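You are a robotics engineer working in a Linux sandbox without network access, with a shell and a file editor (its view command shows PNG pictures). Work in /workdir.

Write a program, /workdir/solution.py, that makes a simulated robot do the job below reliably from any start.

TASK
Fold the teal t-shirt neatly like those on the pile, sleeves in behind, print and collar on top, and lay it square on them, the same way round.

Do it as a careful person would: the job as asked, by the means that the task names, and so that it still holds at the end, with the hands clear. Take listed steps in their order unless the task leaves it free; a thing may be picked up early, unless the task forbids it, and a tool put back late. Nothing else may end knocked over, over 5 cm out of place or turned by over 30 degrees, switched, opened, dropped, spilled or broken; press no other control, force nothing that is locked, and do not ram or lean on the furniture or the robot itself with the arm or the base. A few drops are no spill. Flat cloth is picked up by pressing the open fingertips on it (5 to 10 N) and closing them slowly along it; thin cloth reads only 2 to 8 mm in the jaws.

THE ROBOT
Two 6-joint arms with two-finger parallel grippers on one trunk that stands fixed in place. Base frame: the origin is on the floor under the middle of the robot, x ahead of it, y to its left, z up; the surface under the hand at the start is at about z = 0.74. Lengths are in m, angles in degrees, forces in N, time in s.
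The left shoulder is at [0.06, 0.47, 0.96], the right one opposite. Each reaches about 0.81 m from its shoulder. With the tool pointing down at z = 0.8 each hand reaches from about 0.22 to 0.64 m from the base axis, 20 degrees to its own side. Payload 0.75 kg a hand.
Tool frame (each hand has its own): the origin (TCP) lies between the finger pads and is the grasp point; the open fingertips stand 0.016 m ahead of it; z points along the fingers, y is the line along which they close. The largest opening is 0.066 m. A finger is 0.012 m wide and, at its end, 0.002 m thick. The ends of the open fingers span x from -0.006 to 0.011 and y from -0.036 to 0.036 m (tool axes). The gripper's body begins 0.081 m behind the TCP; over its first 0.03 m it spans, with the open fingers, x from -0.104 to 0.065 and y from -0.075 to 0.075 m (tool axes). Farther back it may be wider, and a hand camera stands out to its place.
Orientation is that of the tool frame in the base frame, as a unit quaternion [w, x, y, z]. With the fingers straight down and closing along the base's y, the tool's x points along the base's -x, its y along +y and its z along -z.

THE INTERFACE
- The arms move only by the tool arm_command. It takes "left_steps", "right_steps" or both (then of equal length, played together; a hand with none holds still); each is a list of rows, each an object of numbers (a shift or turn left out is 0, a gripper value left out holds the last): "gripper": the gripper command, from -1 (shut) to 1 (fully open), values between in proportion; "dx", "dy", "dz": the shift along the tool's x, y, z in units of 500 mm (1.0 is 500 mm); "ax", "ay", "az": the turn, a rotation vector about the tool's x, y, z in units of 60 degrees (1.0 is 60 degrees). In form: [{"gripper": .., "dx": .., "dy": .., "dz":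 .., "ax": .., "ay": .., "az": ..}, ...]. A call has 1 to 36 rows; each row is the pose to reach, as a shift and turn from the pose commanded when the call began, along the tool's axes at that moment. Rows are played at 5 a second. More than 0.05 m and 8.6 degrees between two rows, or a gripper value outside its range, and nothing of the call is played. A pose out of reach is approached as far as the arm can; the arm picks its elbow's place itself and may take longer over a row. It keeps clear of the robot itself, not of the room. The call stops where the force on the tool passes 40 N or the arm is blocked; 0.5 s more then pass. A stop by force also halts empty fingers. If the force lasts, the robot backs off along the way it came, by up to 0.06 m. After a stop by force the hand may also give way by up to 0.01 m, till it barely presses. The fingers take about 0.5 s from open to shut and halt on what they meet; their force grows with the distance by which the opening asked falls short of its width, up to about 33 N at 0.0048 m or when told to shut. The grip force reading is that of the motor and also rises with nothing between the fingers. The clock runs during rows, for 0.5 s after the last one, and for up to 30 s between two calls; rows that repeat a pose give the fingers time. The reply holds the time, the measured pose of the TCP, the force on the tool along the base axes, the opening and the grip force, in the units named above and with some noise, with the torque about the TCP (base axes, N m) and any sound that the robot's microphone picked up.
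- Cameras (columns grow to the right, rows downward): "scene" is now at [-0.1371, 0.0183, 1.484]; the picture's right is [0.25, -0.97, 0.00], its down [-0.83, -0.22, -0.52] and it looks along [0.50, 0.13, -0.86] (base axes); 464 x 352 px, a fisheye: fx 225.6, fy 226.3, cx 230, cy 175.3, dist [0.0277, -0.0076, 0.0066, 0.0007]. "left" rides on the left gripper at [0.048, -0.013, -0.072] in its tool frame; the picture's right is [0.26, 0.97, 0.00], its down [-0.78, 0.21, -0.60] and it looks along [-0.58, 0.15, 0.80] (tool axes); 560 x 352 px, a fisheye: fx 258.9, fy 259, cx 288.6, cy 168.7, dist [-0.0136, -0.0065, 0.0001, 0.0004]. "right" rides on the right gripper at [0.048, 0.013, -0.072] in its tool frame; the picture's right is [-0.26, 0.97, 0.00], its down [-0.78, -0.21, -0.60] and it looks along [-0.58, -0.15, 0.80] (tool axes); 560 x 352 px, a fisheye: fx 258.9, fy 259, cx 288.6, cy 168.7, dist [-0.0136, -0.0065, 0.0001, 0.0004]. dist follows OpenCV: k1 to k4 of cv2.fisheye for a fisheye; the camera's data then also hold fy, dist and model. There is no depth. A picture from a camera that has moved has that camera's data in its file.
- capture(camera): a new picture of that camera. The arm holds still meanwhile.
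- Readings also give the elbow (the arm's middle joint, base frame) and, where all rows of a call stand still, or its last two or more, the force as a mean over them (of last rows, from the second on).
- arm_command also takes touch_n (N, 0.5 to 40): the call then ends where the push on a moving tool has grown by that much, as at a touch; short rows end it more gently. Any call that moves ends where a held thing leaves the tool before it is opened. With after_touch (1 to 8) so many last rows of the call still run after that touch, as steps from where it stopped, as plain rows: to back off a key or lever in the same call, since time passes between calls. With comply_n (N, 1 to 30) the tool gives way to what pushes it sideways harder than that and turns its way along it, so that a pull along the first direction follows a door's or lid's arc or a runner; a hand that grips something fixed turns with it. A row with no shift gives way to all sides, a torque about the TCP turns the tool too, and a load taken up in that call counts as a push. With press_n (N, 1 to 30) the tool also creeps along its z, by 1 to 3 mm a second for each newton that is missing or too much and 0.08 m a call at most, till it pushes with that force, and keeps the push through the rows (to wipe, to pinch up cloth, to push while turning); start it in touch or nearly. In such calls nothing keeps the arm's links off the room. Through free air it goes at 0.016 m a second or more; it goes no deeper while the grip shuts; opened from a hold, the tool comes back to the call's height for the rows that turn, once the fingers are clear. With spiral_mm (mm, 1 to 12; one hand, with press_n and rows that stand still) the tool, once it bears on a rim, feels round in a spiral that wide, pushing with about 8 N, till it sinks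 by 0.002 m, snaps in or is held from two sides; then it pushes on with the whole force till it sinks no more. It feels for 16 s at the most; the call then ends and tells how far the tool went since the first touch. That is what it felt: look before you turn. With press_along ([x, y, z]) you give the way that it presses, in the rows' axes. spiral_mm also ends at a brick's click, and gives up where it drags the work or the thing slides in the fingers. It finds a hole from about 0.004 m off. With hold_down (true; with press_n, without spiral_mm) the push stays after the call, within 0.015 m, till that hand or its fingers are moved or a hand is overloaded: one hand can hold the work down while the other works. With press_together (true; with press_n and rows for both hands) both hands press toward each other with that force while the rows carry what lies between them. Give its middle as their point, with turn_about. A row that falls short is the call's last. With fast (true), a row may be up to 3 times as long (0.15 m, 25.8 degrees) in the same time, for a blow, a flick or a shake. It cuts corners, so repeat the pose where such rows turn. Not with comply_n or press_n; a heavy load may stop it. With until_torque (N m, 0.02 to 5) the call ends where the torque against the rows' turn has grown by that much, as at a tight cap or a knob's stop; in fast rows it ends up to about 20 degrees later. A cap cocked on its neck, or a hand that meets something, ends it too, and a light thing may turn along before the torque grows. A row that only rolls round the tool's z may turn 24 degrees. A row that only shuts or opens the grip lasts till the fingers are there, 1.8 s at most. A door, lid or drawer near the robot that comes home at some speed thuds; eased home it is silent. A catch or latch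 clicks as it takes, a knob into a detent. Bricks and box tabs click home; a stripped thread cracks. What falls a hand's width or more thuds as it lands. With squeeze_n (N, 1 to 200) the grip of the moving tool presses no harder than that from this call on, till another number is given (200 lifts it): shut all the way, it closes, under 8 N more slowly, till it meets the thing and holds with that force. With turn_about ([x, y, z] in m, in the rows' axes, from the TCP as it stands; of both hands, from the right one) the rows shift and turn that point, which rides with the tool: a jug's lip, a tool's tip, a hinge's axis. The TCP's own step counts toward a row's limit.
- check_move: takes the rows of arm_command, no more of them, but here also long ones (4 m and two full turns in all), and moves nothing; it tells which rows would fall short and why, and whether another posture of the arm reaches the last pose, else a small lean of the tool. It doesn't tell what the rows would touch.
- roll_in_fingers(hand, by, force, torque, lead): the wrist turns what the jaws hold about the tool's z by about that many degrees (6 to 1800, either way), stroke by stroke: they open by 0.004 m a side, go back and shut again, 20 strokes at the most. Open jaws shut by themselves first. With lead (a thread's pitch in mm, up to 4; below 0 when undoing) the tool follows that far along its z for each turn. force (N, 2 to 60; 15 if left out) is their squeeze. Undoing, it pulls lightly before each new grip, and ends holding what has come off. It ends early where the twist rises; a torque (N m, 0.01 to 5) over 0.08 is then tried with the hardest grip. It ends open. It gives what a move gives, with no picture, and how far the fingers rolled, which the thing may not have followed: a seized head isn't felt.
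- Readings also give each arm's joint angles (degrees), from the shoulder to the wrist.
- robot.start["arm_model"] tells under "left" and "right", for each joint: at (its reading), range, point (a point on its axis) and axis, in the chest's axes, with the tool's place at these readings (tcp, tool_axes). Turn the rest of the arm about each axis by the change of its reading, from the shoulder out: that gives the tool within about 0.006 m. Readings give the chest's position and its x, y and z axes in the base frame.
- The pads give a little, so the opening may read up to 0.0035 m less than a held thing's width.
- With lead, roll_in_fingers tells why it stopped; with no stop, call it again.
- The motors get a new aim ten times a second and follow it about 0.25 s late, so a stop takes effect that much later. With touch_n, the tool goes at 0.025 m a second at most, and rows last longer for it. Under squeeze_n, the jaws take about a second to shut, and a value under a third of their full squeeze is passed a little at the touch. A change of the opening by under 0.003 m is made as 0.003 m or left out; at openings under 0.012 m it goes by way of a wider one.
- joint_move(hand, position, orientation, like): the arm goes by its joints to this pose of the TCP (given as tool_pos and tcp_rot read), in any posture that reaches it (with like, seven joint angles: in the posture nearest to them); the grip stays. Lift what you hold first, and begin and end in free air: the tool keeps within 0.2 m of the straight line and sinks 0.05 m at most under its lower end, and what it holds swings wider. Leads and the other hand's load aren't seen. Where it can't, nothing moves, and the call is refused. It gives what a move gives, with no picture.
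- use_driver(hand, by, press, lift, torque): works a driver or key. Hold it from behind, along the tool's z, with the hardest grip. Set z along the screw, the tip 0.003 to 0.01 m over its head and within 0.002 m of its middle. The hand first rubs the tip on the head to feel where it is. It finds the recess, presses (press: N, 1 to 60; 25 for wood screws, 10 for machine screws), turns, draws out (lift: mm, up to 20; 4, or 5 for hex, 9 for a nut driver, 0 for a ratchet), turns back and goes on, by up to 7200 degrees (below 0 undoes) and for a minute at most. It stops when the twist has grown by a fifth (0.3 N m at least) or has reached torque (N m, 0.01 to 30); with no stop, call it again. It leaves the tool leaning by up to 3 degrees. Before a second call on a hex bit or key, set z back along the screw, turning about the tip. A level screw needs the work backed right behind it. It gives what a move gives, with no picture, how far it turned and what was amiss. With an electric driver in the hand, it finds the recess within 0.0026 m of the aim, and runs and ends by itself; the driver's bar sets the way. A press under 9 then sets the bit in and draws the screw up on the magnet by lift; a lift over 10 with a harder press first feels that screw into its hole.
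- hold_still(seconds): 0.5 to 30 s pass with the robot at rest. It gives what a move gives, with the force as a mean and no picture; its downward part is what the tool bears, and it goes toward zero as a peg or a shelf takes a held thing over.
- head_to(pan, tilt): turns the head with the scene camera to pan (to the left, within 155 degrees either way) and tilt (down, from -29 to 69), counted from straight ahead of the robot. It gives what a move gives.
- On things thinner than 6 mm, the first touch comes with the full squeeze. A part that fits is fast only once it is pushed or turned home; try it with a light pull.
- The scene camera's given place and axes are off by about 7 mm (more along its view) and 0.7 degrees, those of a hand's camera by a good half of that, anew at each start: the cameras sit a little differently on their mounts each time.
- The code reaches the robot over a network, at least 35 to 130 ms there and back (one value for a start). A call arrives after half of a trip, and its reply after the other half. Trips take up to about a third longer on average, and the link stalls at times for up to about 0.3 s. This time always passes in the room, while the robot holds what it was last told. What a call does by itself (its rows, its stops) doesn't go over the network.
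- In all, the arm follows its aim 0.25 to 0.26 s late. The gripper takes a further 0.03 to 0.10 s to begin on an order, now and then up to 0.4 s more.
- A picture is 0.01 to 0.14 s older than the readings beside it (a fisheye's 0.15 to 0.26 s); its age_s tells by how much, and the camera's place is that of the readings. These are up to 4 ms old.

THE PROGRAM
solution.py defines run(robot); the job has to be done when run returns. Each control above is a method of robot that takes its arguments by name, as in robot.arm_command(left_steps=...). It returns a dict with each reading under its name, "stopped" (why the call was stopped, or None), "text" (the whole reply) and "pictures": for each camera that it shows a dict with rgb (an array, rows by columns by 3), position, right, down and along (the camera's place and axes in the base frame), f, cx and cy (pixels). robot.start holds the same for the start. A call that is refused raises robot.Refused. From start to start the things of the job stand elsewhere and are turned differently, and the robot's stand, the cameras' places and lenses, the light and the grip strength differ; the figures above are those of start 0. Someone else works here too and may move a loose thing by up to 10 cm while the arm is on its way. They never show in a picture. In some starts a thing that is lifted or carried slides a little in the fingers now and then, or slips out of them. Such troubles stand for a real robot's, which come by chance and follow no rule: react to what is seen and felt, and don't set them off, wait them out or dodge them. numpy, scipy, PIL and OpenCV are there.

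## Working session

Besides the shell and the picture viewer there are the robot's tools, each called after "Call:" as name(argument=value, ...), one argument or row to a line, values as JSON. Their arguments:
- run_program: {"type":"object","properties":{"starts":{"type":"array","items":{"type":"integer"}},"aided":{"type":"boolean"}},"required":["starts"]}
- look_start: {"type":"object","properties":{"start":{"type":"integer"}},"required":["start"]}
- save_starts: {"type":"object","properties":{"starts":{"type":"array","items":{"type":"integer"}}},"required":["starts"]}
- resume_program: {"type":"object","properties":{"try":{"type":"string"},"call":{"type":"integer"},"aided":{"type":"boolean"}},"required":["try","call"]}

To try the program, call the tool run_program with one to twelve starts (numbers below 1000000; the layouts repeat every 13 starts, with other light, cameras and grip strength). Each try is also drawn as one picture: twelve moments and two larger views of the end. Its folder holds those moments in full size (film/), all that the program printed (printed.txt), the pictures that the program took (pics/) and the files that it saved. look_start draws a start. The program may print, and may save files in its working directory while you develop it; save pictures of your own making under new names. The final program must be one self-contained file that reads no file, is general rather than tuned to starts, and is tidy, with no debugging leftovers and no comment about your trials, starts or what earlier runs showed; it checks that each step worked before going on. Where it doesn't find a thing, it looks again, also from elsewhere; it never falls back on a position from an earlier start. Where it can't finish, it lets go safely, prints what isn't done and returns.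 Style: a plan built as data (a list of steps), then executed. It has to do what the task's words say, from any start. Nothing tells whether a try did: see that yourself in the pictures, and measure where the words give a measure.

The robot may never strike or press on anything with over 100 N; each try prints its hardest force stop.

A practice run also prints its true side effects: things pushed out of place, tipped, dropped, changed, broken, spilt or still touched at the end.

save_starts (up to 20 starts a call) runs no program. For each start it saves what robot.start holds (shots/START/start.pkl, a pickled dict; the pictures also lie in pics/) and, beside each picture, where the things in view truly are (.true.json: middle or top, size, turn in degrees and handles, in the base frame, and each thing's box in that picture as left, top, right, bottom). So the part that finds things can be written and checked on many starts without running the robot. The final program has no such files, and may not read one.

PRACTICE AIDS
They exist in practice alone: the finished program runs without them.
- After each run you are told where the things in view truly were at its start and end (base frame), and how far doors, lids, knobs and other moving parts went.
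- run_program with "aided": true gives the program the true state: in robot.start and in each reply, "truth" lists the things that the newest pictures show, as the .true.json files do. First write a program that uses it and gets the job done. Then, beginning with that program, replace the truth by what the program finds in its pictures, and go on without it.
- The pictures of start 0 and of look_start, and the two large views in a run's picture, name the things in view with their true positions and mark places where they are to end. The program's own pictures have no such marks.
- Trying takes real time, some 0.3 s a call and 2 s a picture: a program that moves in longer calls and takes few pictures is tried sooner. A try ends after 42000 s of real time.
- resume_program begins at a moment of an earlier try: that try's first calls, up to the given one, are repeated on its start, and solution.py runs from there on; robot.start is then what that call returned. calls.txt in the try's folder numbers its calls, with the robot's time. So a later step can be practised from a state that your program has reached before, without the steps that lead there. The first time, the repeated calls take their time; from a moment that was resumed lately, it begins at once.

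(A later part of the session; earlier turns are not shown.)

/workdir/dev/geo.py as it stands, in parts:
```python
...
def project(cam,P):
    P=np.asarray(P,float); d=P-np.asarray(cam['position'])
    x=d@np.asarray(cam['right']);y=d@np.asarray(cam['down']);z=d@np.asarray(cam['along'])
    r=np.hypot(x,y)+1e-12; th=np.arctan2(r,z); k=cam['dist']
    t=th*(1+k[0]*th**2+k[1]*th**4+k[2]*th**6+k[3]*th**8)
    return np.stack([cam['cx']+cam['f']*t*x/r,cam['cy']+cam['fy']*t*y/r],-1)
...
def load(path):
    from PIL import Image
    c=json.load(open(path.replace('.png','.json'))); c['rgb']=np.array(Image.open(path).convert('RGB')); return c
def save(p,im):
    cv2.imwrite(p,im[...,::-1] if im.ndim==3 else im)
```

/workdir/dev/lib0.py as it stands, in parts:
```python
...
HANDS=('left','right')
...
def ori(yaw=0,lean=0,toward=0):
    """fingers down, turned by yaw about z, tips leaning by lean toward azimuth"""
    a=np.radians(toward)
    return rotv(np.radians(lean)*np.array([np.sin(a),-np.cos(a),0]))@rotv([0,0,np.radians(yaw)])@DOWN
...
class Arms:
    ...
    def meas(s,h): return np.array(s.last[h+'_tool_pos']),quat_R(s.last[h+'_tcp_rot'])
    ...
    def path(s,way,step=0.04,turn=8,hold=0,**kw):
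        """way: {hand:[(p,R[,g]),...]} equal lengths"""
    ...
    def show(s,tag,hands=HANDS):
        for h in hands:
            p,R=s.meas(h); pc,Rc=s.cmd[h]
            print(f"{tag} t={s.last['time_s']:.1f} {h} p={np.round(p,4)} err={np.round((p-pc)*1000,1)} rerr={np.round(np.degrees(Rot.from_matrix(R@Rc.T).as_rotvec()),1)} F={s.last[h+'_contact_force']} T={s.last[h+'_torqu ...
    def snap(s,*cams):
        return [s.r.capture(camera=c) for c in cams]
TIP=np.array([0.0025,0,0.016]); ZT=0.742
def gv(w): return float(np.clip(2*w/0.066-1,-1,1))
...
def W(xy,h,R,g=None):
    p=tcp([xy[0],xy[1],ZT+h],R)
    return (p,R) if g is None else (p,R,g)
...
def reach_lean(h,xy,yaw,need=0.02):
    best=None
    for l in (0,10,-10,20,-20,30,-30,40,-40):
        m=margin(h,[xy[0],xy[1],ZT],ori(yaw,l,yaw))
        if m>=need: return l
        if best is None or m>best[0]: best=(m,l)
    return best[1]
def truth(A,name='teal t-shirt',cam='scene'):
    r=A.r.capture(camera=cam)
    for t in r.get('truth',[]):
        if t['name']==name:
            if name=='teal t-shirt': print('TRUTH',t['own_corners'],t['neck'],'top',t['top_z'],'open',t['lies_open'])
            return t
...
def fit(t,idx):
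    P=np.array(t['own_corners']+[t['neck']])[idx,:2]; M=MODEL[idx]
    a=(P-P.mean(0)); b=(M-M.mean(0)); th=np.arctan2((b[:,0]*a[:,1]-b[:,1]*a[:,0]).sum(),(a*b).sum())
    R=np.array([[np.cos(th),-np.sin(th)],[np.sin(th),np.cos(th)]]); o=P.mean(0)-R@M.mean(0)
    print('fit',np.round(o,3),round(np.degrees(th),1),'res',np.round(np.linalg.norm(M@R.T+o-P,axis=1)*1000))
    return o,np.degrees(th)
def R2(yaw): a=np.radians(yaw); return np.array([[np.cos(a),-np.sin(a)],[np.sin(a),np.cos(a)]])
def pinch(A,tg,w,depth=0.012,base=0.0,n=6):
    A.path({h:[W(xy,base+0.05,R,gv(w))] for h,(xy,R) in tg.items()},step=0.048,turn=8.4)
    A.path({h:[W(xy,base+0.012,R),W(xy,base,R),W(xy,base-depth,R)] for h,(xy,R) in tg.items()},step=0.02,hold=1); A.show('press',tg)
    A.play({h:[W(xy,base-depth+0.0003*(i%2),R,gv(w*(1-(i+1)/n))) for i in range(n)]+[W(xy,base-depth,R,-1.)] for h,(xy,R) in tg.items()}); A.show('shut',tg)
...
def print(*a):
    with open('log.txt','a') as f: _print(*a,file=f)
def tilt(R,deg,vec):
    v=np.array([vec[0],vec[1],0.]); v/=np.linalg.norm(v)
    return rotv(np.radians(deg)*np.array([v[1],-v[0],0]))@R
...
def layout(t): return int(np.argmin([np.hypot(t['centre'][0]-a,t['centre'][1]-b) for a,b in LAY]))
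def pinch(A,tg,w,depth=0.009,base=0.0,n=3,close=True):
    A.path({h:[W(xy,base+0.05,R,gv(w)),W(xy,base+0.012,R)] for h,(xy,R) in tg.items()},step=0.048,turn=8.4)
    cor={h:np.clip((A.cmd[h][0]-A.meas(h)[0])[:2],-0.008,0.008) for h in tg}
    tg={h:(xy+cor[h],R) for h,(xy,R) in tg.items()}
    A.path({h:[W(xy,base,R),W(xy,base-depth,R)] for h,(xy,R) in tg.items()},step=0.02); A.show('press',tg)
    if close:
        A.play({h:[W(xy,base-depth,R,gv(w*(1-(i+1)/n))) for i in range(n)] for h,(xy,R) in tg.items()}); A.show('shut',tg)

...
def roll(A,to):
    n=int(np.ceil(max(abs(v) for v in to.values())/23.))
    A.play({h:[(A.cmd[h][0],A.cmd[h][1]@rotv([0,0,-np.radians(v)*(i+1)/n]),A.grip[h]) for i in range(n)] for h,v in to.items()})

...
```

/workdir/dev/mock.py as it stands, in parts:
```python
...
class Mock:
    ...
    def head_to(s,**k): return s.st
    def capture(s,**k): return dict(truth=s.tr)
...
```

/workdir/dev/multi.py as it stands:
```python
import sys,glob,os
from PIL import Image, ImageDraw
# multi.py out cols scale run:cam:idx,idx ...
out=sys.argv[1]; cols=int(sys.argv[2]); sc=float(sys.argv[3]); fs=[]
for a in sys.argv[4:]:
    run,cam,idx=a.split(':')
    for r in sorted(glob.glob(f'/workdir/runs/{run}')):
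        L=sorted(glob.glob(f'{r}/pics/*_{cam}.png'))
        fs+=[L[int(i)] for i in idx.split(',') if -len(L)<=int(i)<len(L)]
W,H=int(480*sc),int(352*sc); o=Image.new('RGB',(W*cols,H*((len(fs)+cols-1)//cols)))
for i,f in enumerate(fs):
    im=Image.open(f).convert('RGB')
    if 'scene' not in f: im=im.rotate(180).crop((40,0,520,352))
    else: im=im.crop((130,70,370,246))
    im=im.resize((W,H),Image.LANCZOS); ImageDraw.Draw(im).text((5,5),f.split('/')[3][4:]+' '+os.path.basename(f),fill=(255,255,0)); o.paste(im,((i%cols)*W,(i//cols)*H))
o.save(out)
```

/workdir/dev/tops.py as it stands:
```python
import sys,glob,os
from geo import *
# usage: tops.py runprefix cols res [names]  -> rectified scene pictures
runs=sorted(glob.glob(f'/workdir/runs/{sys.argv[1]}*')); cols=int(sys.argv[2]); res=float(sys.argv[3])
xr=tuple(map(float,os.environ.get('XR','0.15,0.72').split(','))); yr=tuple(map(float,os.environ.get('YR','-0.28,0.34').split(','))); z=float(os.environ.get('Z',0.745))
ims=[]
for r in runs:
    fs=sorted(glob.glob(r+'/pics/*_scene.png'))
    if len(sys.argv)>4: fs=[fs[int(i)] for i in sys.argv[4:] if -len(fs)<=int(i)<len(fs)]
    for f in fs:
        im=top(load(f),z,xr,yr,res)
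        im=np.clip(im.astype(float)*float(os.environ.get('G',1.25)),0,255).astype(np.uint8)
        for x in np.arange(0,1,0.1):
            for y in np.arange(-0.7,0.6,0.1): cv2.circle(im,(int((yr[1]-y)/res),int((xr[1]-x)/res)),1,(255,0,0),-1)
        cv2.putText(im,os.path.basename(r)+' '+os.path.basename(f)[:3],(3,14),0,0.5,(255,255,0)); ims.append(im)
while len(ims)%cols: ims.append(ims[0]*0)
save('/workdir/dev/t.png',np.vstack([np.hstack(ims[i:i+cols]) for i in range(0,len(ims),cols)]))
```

```bash
cd /workdir/dev; cat > fin.py <<'E'
import sys,glob,os,re
from geo import *
# fin.py RUNPREFIX cols cam:idx ... : pictures rectified about the pile, in the pile's axes
runs=sorted(glob.glob(f'/workdir/runs/{sys.argv[1]}*'),key=lambda r:int(r.split('start')[1])); cols=int(sys.argv[2]); ims=[]
res=float(os.environ.get('RES',0.0012)); h=float(os.environ.get('H',0.16)); z=float(os.environ.get('Z',0.815))
for r in runs:
    m=re.findall(r'PILE (\S+) (\S+) (\S+)',open(r+'/log.txt').read())
    if not m: continue
    x,y,a=map(float,m[-1]); a=np.radians(a); u=np.array([np.cos(a),np.sin(a),0]); v=np.array([-u[1],u[0],0])
    for spec in sys.argv[3:]:
        cam,i=spec.split(':'); f=sorted(glob.glob(f'{r}/pics/*_{cam}.png'))[int(i)]; c=load(f)
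        g=np.arange(h,-h,-res); P=np.array([x,y,z])+g[:,None,None]*u+g[None,:,None]*v
        uv=project(c,P).astype(np.float32); im=cv2.remap(c['rgb'],uv[...,0],uv[...,1],cv2.INTER_CUBIC)
        im=np.clip(im*(200/np.percentile(im,97)),0,255).astype(np.uint8)
        for su in (-1,1):
            for sv in (-1,1): cv2.drawMarker(im,(int((h-sv*0.09)/res),int((h-su*0.1)/res)),(255,0,0),cv2.MARKER_CROSS,8)
        cv2.putText(im,os.path.basename(r)[9:],(3,14),0,0.5,(255,255,0)); ims.append(im)
while len(ims)%cols: ims.append(ims[0]*0)
save('/workdir/dev/t.png',np.vstack([np.hstack(ims[i:i+cols]) for i in range(0,len(ims),cols)]))
E
RES=0.0013 python3 fin.py 007 6 right:-1 scene:-1
```

```text
(no output)
```

View /workdir/dev/t.png

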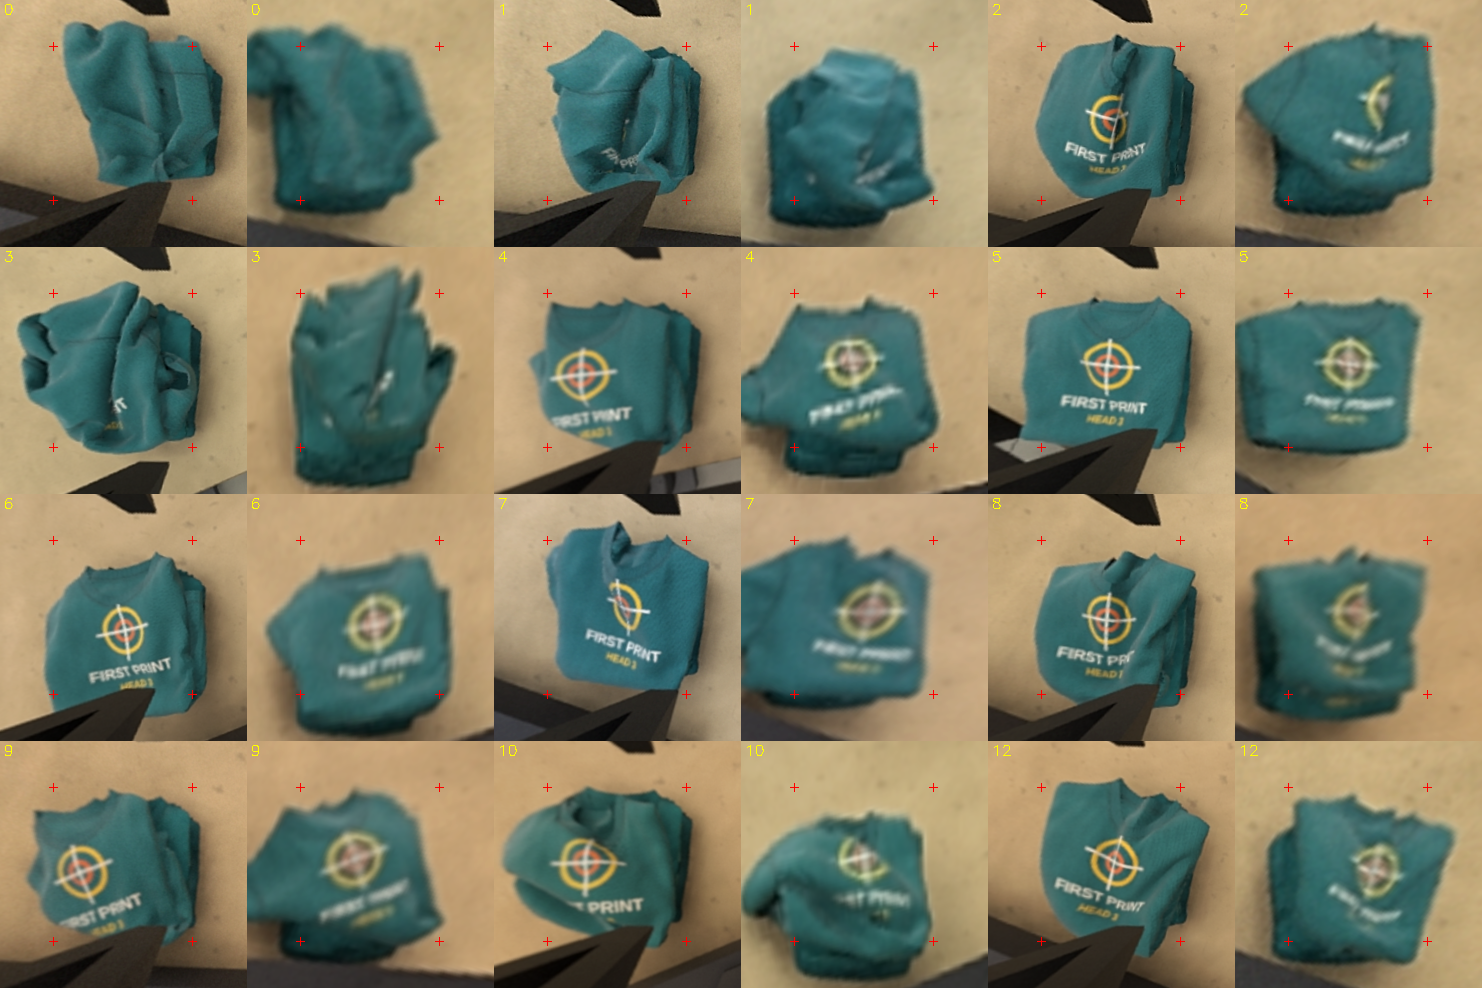

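```bash
cd /workdir/dev; python3 multi.py t2.png 5 0.62 007_start5:left:1,2,3,4,5 007_start6:left:1,2,3,4,5 007_start8:left:1,2,3,4,5 007_start5:right:1,2 007_start6:right:1,2 007_start8:right:1; XR=0.2,0.62 YR=-0.24,0.26 python3 tops.py 007_start[5678] 6 0.002 4 5 7; python3 -c "
from PIL import Image
a=Image.open('t2.png');b=Image.open('t.png');o=Image.new('RGB',(max(a.width,b.width),a.height+b.height));o.paste(a,(0,0));o.paste(b,(0,a.height));o.save('t.png')"
```

```text
(no output)
```

View /workdir/dev/t.png

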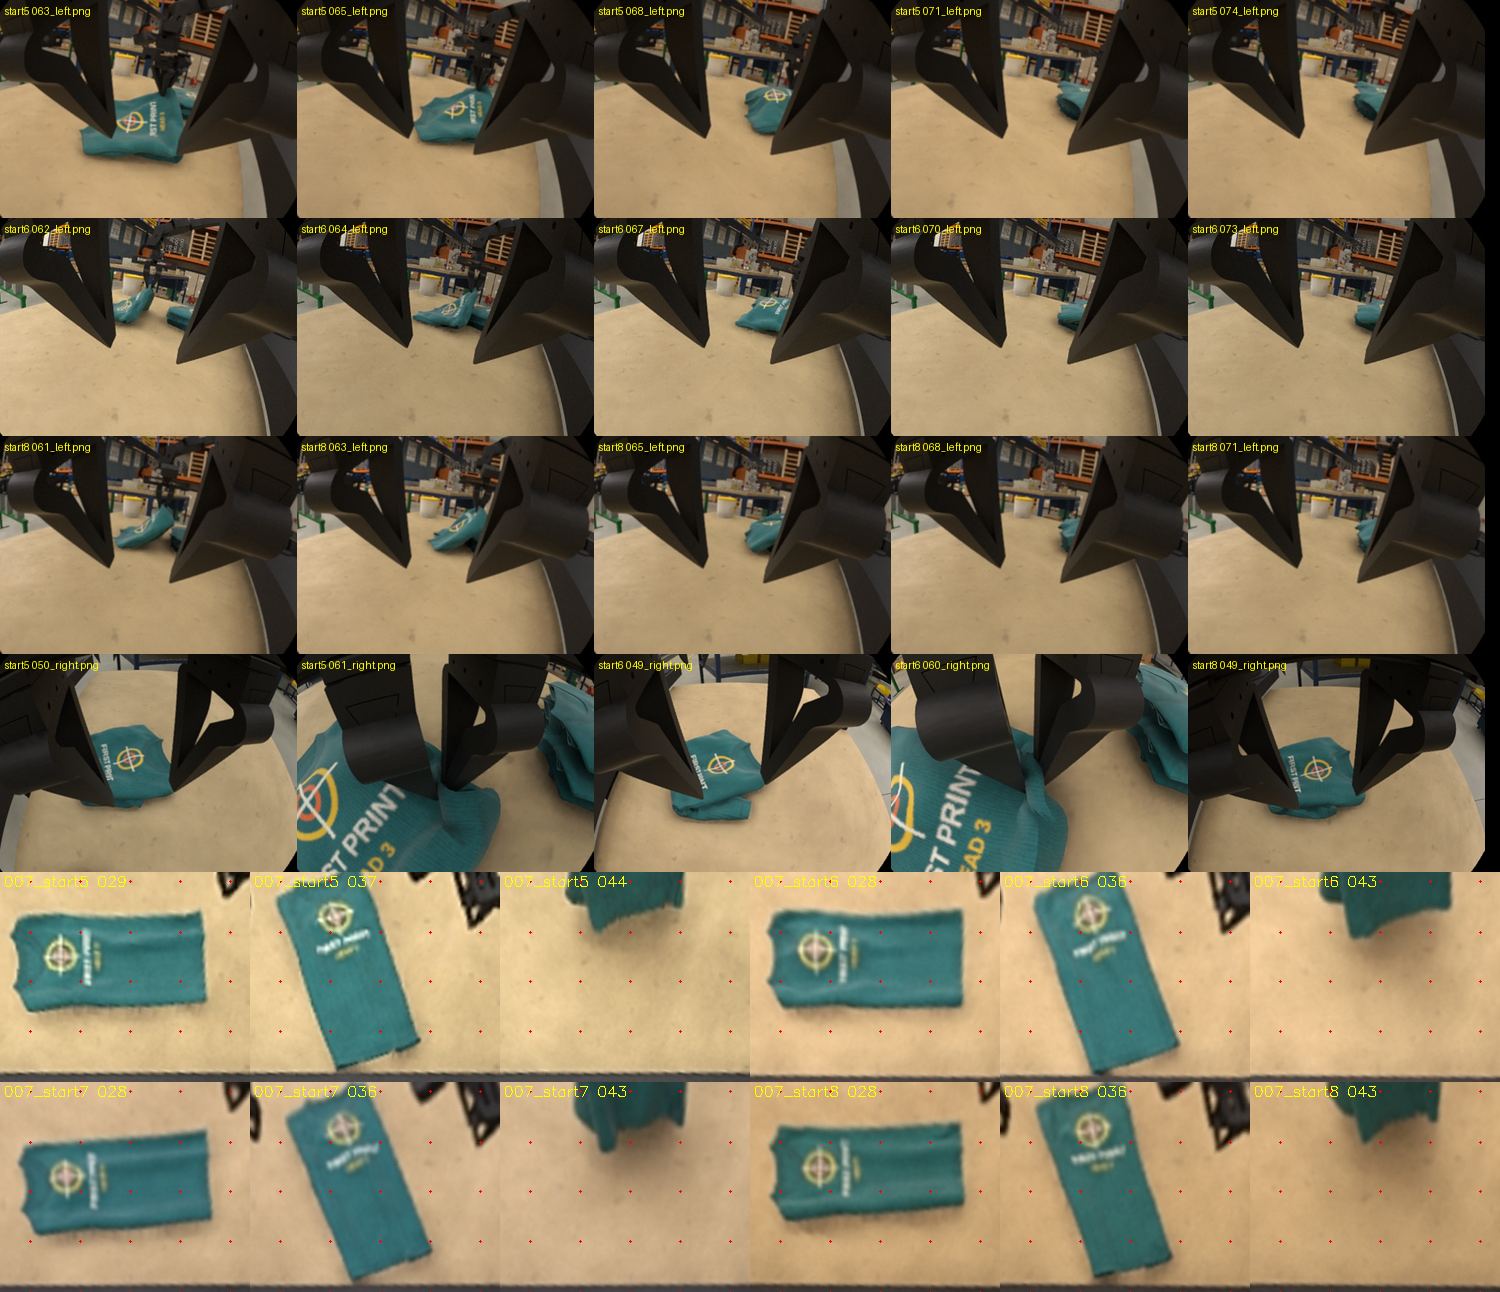

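```bash
cd /workdir/dev; XR=0.25,0.65 YR=-0.26,0.14 python3 tops.py 007_start 6 0.0016 8; cp t.png t2.png; python3 multi.py t3.png 4 0.78 '007_start[2567]:scene:7' 007_start[0134]:scene:7; python3 -c "
from PIL import Image
a=Image.open('t2.png');b=Image.open('t3.png');o=Image.new('RGB',(max(a.width,b.width),a.height+b.height));o.paste(a,(0,0));o.paste(b,(0,a.height));o.save('t.png')"; grep -h -A1 '^down' ../runs/007_start6/log.txt | cut -c1-200 | tail -4;  grep TRUTH ../runs/007_start6/log.txt | cut -c1-200
```

```text
--
down t=63.2 left p=[ 0.3247 -0.015   0.7811] err=[ 2.1 -4.2 10.6] rerr=[-0.5 -0.6 -0.1] F=[2.3, -0.7, 3.3] T=[0.15, 0.05, -0.16] w=0.0049 g=33.3
down t=63.2 right p=[ 0.3693 -0.1482  0.7781] err=[6.2 1.1 7.6] rerr=[ 0.4 -0.8 -0.1] F=[3.1, 0.7, 4.2] T=[-0.03, 0.09, 0.08] w=0.0042 g=32.6
TRUTH [[0.464, 0.058, 0.744], [0.508, -0.142, 0.754], [0.489, -0.05, 0.745], [0.471, -0.002, 0.745]] [0.526, -0.015, 0.742] top 0.773 open 0.38
TRUTH [[0.225, 0.095, 0.742], [0.216, -0.206, 0.742], [0.52, -0.294, 0.743], [0.534, 0.166, 0.743]] [0.606, -0.067, 0.742] top 0.749 open 1.0
TRUTH [[0.324, -0.169, 0.742], [0.624, -0.165, 0.743], [0.692, 0.137, 0.742], [0.235, 0.126, 0.742]] [0.461, 0.212, 0.742] top 0.749 open 1.0
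TRUTH [[0.379, -0.171, 0.742], [0.543, -0.171, 0.753], [0.627, 0.136, 0.743], [0.457, 0.133, 0.741]] [0.4, 0.21, 0.742] top 0.761 open 0.78
TRUTH [[0.39, -0.168, 0.742], [0.485, -0.168, 0.741], [0.431, 0.138, 0.748], [0.465, 0.134, 0.741]] [0.454, 0.207, 0.742] top 0.767 open 0.57
TRUTH [[0.233, 0.034, 0.742], [0.259, -0.052, 0.741], [0.535, 0.098, 0.747], [0.541, 0.064, 0.741]] [0.608, 0.097, 0.748] top 0.767 open 0.58
TRUTH [[0.489, 0.055, 0.762], [0.539, -0.102, 0.773], [0.529, -0.023, 0.784], [0.517, 0.006, 0.794]] [0.56, 0.0, 0.75] top 0.946 open 0.16
TRUTH [[0.464, 0.058, 0.744], [0.508, -0.142, 0.754], [0.489, -0.05, 0.745], [0.471, -0.002, 0.745]] [0.526, -0.015, 0.742] top 0.773 open 0.38
TRUTH [[0.734, -0.237, 0.742], [0.668, -0.432, 0.75], [0.702, -0.343, 0.744], [0.71, -0.292, 0.745]] [0.752, -0.331, 0.742] top 0.774 open 0.37
TRUTH [[0.51, -0.323, 0.745], [0.474, -0.477, 0.795], [0.484, -0.401, 0.788], [0.493, -0.377, 0.766]] [0.509, -0.423, 0.757] top 0.864 open 0.29
TRUTH [[0.436, -0.351, 0.771], [0.385, -0.518, 0.808], [0.401, -0.439, 0.807], [0.418, -0.394, 0.808]] [0.446, -0.457, 0.803] top 0.833 open 0.35
```

View /workdir/dev/t.png

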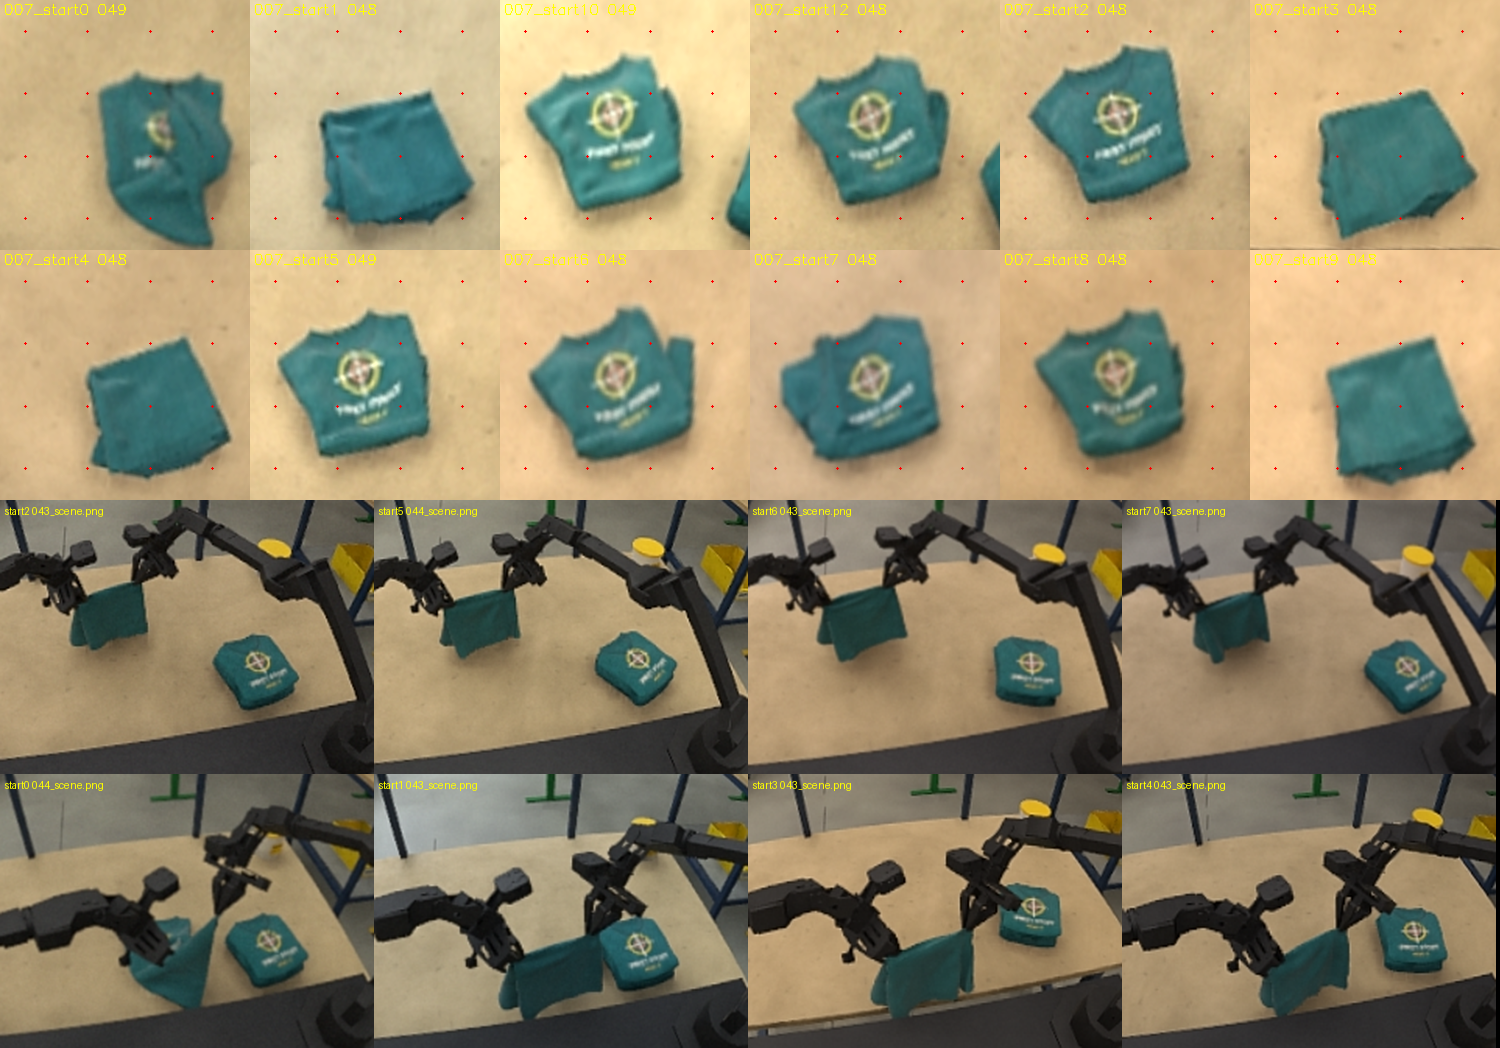

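```bash
cd /workdir
cat >> dev/lib0.py <<'E'
def az(a): return np.array([np.cos(np.radians(a)),np.sin(np.radians(a))])
def view(h,xy,z,yaw,dist=0.42):
    R=ori(yaw,16,yaw+180)
    return (np.array([xy[0],xy[1],z+dist])-R@np.array([0.048,0.013 if h=='right' else -0.013,-0.072]),R,1.)
E
cat > dev/e7.py <<'E'
MOCK=False
def seen(A,idx,expect):
    t=truth(A)
    return expect if MOCK else fit(t,idx)
def slide(A,o,yaw,G,c1,yaw1,Y,bulge,w=0.04):
    C=np.array([0.195,0]); c0=o+R2(yaw)@C
    def at(h,c,y,e=0): return c+R2(y)@((G[h]-C)*(1+e))
    L0={h:reach_lean(h,at(h,c0,yaw),yaw+Y[h],0.015) for h in HANDS}; L1={h:reach_lean(h,at(h,c1,yaw1,0.06),yaw1+Y[h],0.015) for h in HANDS}; print(L0,L1)
    pinch(A,{h:(at(h,c0,yaw),ori(yaw+Y[h],L0[h],yaw+Y[h])) for h in HANDS},w,close=False,depth=0.007)
    way={h:[] for h in HANDS}
    for s in np.linspace(0,1,int(abs(yaw1-yaw)/7)+2)[1:]:
        y=yaw+(yaw1-yaw)*s; c=c0+(c1-c0)*s+np.sin(np.pi*s)*np.array(bulge)
        for h in HANDS: way[h].append(W(at(h,c,y,0.03+0.03*s),-0.005,ori(y+Y[h],L0[h]+(L1[h]-L0[h])*s,y+Y[h])))
    A.path(way); A.show('turned')
    A.path({h:[W(at(h,c1,yaw1,0.06),0.05,ori(yaw1+Y[h],L1[h],yaw1+Y[h]))] for h in HANDS},step=0.03)
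def fold(A,P,B,d,w,H,S,lean_top,lean_end,over):
    pinch(A,{h:(P[h],B[h]) for h in HANDS},w,n=1)
    u=P['left']-P['right']; u/=np.linalg.norm(u); T={'left':u*0.002,'right':-u*0.002}
    E={h:tilt(B[h],lean_end,-d) for h in HANDS}
    A.path({h:[W(P[h]+T[h]-d*0.01,0.03,B[h]),W(P[h]+T[h]-d*S,H+0.012,tilt(B[h],lean_top,-d))] for h in HANDS},step=0.03); A.show('top')
    A.path({h:[W(P[h]+T[h]+d*(-S+(S+over)*0.5),H*0.62,tilt(B[h],lean_top,-d)),W(P[h]+T[h]+d*over,0.008,E[h])] for h in HANDS},step=0.025); A.show('down')
    A.path({h:[W(P[h]+d*over,0.008,E[h],gv(0.018)),W(P[h]+d*(over+0.01),0.05,E[h]),W(P[h]+(u*0.08 if h=='left' else -u*0.05),0.14,B[h],gv(w))] for h in HANDS},step=0.04)
def side_fold(A,o,yaw,side,v,over,le):
    R=R2(yaw); d=R@np.array([0,side])
    P={'left':o+R@[0.335,v*side],'right':o+R@[0.035,v*side]}; Y={'left':-180,'right':0}
    B={h:ori(yaw+Y[h],reach_lean(h,P[h]+d*over*(side<0),yaw,0.01),yaw) for h in HANDS}
    return fold(A,P,B,d,0.04,0.155,0.14,25,le,over)
def half_fold(A,o,yaw,H,S,travel,vv):
    u,v=R2(yaw).T; mid=o+u*0.18
    P={'left':mid+v*vv,'right':mid-v*vv}; B={'left':ori(yaw-90,35,yaw-90),'right':ori(yaw+90,35,yaw+90)}; T={'left':v*0.003,'right':-v*0.003}
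    pinch(A,{h:(P[h],B[h]) for h in HANDS},0.04,n=1,base=0.003)
    def at(s,z,l=0,g=None): return {h:W(P[h]+T[h]+u*s,z,tilt(B[h],l,u),g) for h in HANDS}
    def go(*ws,**k): A.path({h:[w[h] for w in ws] for h in HANDS},**k)
    go(at(0,0.03),at(S,H+0.01),step=0.03); A.show('top'); truth(A)
    go(at(S-travel*0.7,H),step=0.025); truth(A)
    go(at(S-travel+0.02,0.04,10),at(S-travel,0.014,10),step=0.025); A.show('down')
    edge=np.mean([(A.meas(h)[0]+A.meas(h)[1]@TIP)[:2] for h in HANDS],0)
    go(at(S-travel,0.014,10,gv(0.024)),at(S-travel-0.005,0.07,10),step=0.04)
    return (mid+u*(S-travel) if MOCK else edge)-u*0.012
def piletop(A):
    p=[x for x in A.r.capture(camera='scene').get('truth',[]) if x['name'].startswith('folded') and x['centre'][2]>0.78]
    if p: print('TOP',p[0]['centre'],p[0]['yaw']+90)
    return p
def main(robot):
    A=Arms(robot); t0=time.time()
    robot.head_to(pan=-10,tilt=52)
    t=truth(A); o,yaw=fit(t,[0,1,2,3,4]); k=layout(t)
    #   H, S, travel, v | drag height, opening, inside, angle
    V={0:(0.08,0.02,0.29,0.063, 0.085,0.06,0.015,42),
       1:(0.10,0.03,0.29,0.063, 0.075,0.06,0.015,42),
       2:(0.12,0.04,0.29,0.063, 0.10,0.06,0.015,42),
       3:(0.14,0.05,0.27,0.063, 0.085,0.05,0.015,42),
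       4:(0.10,0.03,0.29,0.07, 0.085,0.04,0.012,42),
       5:(0.12,0.04,0.29,0.07, 0.075,0.066,0.025,42),
       6:(0.08,0.04,0.31,0.07, 0.10,0.066,0.025,42),
       7:(0.06,0.03,0.30,0.063, 0.085,0.05,0.025,42),
       8:(0.12,0.04,0.29,0.058, 0.08,0.05,0.005,0),
       9:(0.10,0.04,0.30,0.058, 0.12,0.05,0.015,42),
       10:(0.14,0.05,0.29,0.07, 0.07,0.05,0.015,42),
       12:(0.10,0.04,0.30,0.063, 0.095,0.05,0.005,0)}[k]
    print('variant',k,V); Hd,w3,inside,gq=V[4:]
    slide(A,o,yaw,{'left':np.array([0.26,0.125]),'right':np.array([0.10,-0.09])},np.array([0.46,0.02]),93,{'left':0,'right':0},[0.02,0.04])
    A.path({h:[W([0.38,0.27 if h=='left' else -0.2],0.14,ori(90))] for h in HANDS},step=0.045); roll(A,{'left':-180})
    o,yaw=seen(A,[0,1,2,3,4],(np.array([0.46,-0.175]),90))
    side_fold(A,o,yaw,1,0.075,0.06,20)
    o,yaw=seen(A,[1,2,4],(np.array([0.40,-0.175]),90))
    side_fold(A,o,yaw,-1,0.078,0.04,0)
    def strip(expect):
        t=truth(A)
        if MOCK: return expect
        c=np.array(t['own_corners'])[:,:2]; hem=(c[0]+c[1])/2; u=np.array(t['neck'][:2])-hem; u/=np.linalg.norm(u)
        return np.array(t['neck'][:2])-u*0.385,np.degrees(np.arctan2(u[1],u[0]))
    o,yaw=strip((np.array([0.43,-0.175]),90))
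    roll(A,{'left':90,'right':90}); c=np.array([0.52,0.0])
    slide(A,o,yaw,{'left':np.array([0.275,0.045]),'right':np.array([0.05,-0.045])},c,2,{'left':-90,'right':90},[0.0,0.02])
    A.path({h:[W([0.46,0.2 if h=='left' else -0.18],0.12,ori(-85,25,-85) if h=='left' else ori(95,25,95))] for h in HANDS},step=0.045)
    o,yaw=strip((c-az(5)*0.195,5))
    pile=piletop(A)
    pile=pile[0] if pile else dict(centre=[0.517,-0.494],yaw=-90)
    pc=np.array(pile['centre'][:2]); py=pile['yaw']+90; pu,pv=R2(py).T; print('PILE',pc[0],pc[1],py)
    u,v=R2(yaw).T
    edge=half_fold(A,o,yaw,*V[:4])
    A.path({'left':[W([0.34,0.24],0.16,ori(-70,20,-70))],'right':[W(edge+u*0.1-v*0.17,0.2,ori(yaw+90,0,90))]},step=0.048,turn=8.4)
    truth(A); A.snap('right')
    look=W([0.40,0.0],0.2,ori(-90,25,-90))
    c=edge+u*0.1; c1=pc+pu*0.23+pv*(0.2 if gq else 0)
    pinch(A,{'right':(c,ori(yaw+90))},0.066,close=False,base=0.003,depth=0.007)
    pts=[W(c1,-0.003,ori(py+90))]
    if gq: pts.insert(0,W([c1[0]-0.06,max(c1[1],-0.12)],-0.003,ori((py+yaw)/2+90)))
    else: pts.insert(0,W(pc+pu*0.225+pv*0.2,-0.003,ori(py+90)))
    A.path({'right':pts+[W(c1,0.1,ori(py+90)),W(c1-pv*0.1,0.15,ori(py+90))]},step=0.03,turn=6); A.show('pre'); truth(A)
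    back=R2(gq)@pu; off=-pu*0.1-pv*(0.088 if gq else 0)
    Q=c1+off+back*inside; s1=pc+off+back*0.012
    B=ori(py+90)
    if gq: roll(A,{'right':-138}); B=ori(py-90+gq)
    pinch(A,{'right':(Q,B)},w3,n=2,base=0.003); A.snap('right'); piletop(A)
    A.path({'left':[look]*2,'right':[W(Q,0.04,B),W(Q+back*0.0,Hd,B)]},step=0.02); A.snap('left'); A.show('half')
    for f in (0.25,0.5,0.75,0.9):
        A.path({'right':[W(Q+(s1-Q)*f,Hd if f<0.6 else min(Hd,0.09),B)]},step=0.02); piletop(A)
        if f in (0.5,0.75): A.snap('left')
    A.path({'right':[W(s1,0.06+0.015,B)]},step=0.02)
    A.show('laid'); piletop(A)
    A.path({'right':[W(s1,0.06+0.015,B,gv(0.03)),W(s1-back*0.01,0.06+0.08,B),view('right',pc,0.82,py-90 if gq else py+90)]},step=0.045); A.snap('left','right'); piletop(A); truth(A)
E
cat dev/lib0.py dev/e7.py > solution.py; python3 dev/mock.py 0 1 2 3 4 5 6 7 8 9 10 12 2>&1 | cut -c1-200; V=1 python3 dev/mock.py 3 5 2>&1 | grep -v '^[a-z]* t=' | grep -v TRUTH | cut -c1-100
```

```text
0 call 30 left ('limit', array([0.227, 0.048, 0.77 ]), array([ -67.,   28.,  124., -165.,    8., -175.])) ['go:175', 'half_fold:178', 'main:224', 'run:128']
0 call 31 left ('limit', array([0.222, 0.047, 0.826]), array([-68.,  19., 124., -51.,   2.,  71.])) ['go:175', 'half_fold:180', 'main:224', 'run:128']
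0 time 79; 1 call 30 left ('limit', array([0.237, 0.049, 0.77 ]), array([ -66.,   29.,  123., -158.,    8.,  179.])) ['go:175', 'half_fold:178', 'main:224', 'run:128']
1 call 31 left ('limit', array([0.232, 0.048, 0.826]), array([-67.,  19., 123., -57.,   3.,  78.])) ['go:175', 'half_fold:180', 'main:224', 'run:128']
1 time 80; 2 call 30 left ('limit', array([0.257, 0.05 , 0.783]), array([ -63.,   27.,  121., -132.,    7.,  156.])) ['go:175', 'half_fold:178', 'main:224', 'run:128']
2 call 31 left ('limit', array([0.242, 0.049, 0.826]), array([-65.,  19., 122., -60.,   4.,  81.])) ['go:175', 'half_fold:180', 'main:224', 'run:128']
2 time 80; 3 call 31 left ('limit', array([0.275, 0.052, 0.798]), array([-60.,  25., 120., -98.,   7., 124.])) ['go:175', 'half_fold:180', 'main:224', 'run:128']
3 time 82; 4 call 30 left ('limit', array([0.237, 0.056, 0.77 ]), array([ -65.,   28.,  124., -158.,    9., -180.])) ['go:175', 'half_fold:178', 'main:224', 'run:128']
4 call 31 left ('limit', array([0.232, 0.055, 0.826]), array([-66.,  18., 125., -70.,   3.,  91.])) ['go:175', 'half_fold:180', 'main:224', 'run:128']
4 time 81; 5 call 30 left ('limit', array([0.247, 0.057, 0.77 ]), array([ -64.,   28.,  124., -151.,    9.,  175.])) ['go:175', 'half_fold:178', 'main:224', 'run:128']
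5 call 31 left ('limit', array([0.242, 0.056, 0.826]), array([-65.,  19., 124., -69.,   4.,  92.])) ['go:175', 'half_fold:180', 'main:224', 'run:128']
5 time 81; 6 call 30 left ('limit', array([0.227, 0.055, 0.77 ]), array([ -67.,   28.,  125., -165.,    9., -174.])) ['go:175', 'half_fold:178', 'main:224', 'run:128']
6 call 31 left ('limit', array([0.222, 0.054, 0.826]), array([-68.,  18., 125., -71.,   2.,  90.])) ['go:175', 'half_fold:180', 'main:224', 'run:128']
6 time 82; 7 call 30 left ('limit', array([0.227, 0.048, 0.77 ]), array([ -67.,   28.,  124., -165.,    8., -175.])) ['go:175', 'half_fold:178', 'main:224', 'run:128']
7 call 31 left ('limit', array([0.222, 0.047, 0.826]), array([-68.,  19., 124., -51.,   2.,  71.])) ['go:175', 'half_fold:180', 'main:224', 'run:128']
7 time 79; 8 call 30 left ('limit', array([0.258, 0.045, 0.783]), array([ -63.,   28.,  120., -129.,    6.,  153.])) ['go:175', 'half_fold:178', 'main:224', 'run:128']
8 call 31 left ('limit', array([0.243, 0.044, 0.826]), array([-65.,  20., 121., -53.,   4.,  74.])) ['go:175', 'half_fold:180', 'main:224', 'run:128']
8 time 78; 9 call 30 left ('limit', array([0.238, 0.044, 0.77 ]), array([ -66.,   29.,  122., -157.,    8.,  178.])) ['go:175', 'half_fold:178', 'main:224', 'run:128']
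9 call 31 left ('limit', array([0.233, 0.043, 0.826]), array([-67.,  20., 122., -49.,   3.,  69.])) ['go:175', 'half_fold:180', 'main:224', 'run:128']
9 time 80; 10 call 31 left ('limit', array([0.251, 0.057, 0.826]), array([-63.,  19., 123., -68.,   5.,  92.])) ['go:175', 'half_fold:180', 'main:224', 'run:128']
10 time 80; 12 call 30 left ('limit', array([0.237, 0.049, 0.77 ]), array([ -66.,   29.,  123., -158.,    8.,  179.])) ['go:175', 'half_fold:178', 'main:224', 'run:128']
12 call 31 left ('limit', array([0.232, 0.048, 0.826]), array([-67.,  19., 123., -57.,   3.,  78.])) ['go:175', 'half_fold:180', 'main:224', 'run:128']
12 time 78; 
fit [ 0.269 -0.034] -2.1 res [0. 0. 0. 0. 1.]
variant 3 (0.14, 0.05, 0.27, 0.063, 0.085, 0.05, 0.015, 42)
{'left': 20, 'right': 0} {'left': 0, 'right': 40}
{'left': 0, 'right': 0} {'left': 40, 'right': 0}
within left [0.589 0.066 0.737] 1
within left [0.603 0.051 0.737] 16
within left [0.603 0.051 0.792] 7
TOP [0.453, -0.484, 0.791] -22.0
PILE 0.453 -0.484 -22.0
3 call 31 left ('limit', array([0.275, 0.052, 0.798]), array([-60.,  25., 120., -98.,   7., 124.])) 
within right [ 0.681 -0.12   0.739] 40
within right [ 0.741 -0.385  0.739] 29
within right [ 0.741 -0.385  0.842] 26
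within right [ 0.704 -0.477  0.892] 18
TOP [0.453, -0.484, 0.791] -22.0
TOP [0.453, -0.484, 0.791] -22.0
TOP [0.453, -0.484, 0.791] -22.0
TOP [0.453, -0.484, 0.791] -22.0
TOP [0.453, -0.484, 0.791] -22.0
TOP [0.453, -0.484, 0.791] -22.0
TOP [0.453, -0.484, 0.791] -22.0
fit [0.292 0.086] -20.1 res [0. 0. 0. 1. 1.]
variant 5 (0.12, 0.04, 0.29, 0.07, 0.075, 0.066, 0.025, 42)
{'left': 20, 'right': 0} {'left': 0, 'right': 40}
{'left': 0, 'right': 0} {'left': 40, 'right': 0}
within left [0.589 0.066 0.737] 1
within left [0.603 0.051 0.737] 16
within left [0.603 0.051 0.792] 7
TOP [0.38, -0.409, 0.791] 30.0
PILE 0.38 -0.409 30.0
5 call 30 left ('limit', array([0.247, 0.057, 0.77 ]), array([ -64.,   28.,  124., -151.,    9.,  17
5 call 31 left ('limit', array([0.242, 0.056, 0.826]), array([-65.,  19., 124., -69.,   4.,  92.])) 
TOP [0.38, -0.409, 0.791] 30.0
TOP [0.38, -0.409, 0.791] 30.0
TOP [0.38, -0.409, 0.791] 30.0
TOP [0.38, -0.409, 0.791] 30.0
TOP [0.38, -0.409, 0.791] 30.0
TOP [0.38, -0.409, 0.791] 30.0
TOP [0.38, -0.409, 0.791] 30.0
5 time 81; 
```

```bash
cd /workdir; python3 - <<'E'
s=open('dev/e7.py').read()
s=s.replace("go(at(S-travel+0.02,0.04,10),at(S-travel,0.014,10),step=0.025)","go(at(S-travel+0.02,0.04),at(S-travel,0.014),step=0.025)").replace("go(at(S-travel,0.014,10,gv(0.024)),at(S-travel-0.005,0.07,10),step=0.04)","go(at(S-travel,0.014,0,gv(0.024)),at(S-travel-0.005,0.07,-5),step=0.04)")
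s=s.replace("c,2,{'left':-90,'right':90}","c,-2,{'left':-90,'right':90}").replace("strip((c-az(5)*0.195,5))","strip((c-az(2)*0.195,2))").replace("c=np.array([0.52,0.0])","c=np.array([0.52,0.015])")
s=s.replace("    if gq: pts.insert(0,W([c1[0]-0.06,max(c1[1],-0.12)],-0.003,ori((py+yaw)/2+90)))\n    else:","    if gq and py<0: pts.insert(0,W(pc+pu*0.1+pv*0.24,-0.003,ori(py+90)))\n    elif not gq:")
open('dev/e7.py','w').write(s)
E
cat dev/lib0.py dev/e7.py > solution.py; python3 dev/mock.py 0 1 2 3 4 5 6 7 8 9 10 12 2>&1 | cut -c1-200
```

```text
0 time 79; 1 time 80; 2 time 80; 3 time 82; 4 time 81; 5 time 81; 6 time 82; 7 time 79; 8 time 78; 9 time 80; 10 time 80; 12 time 78; 
```

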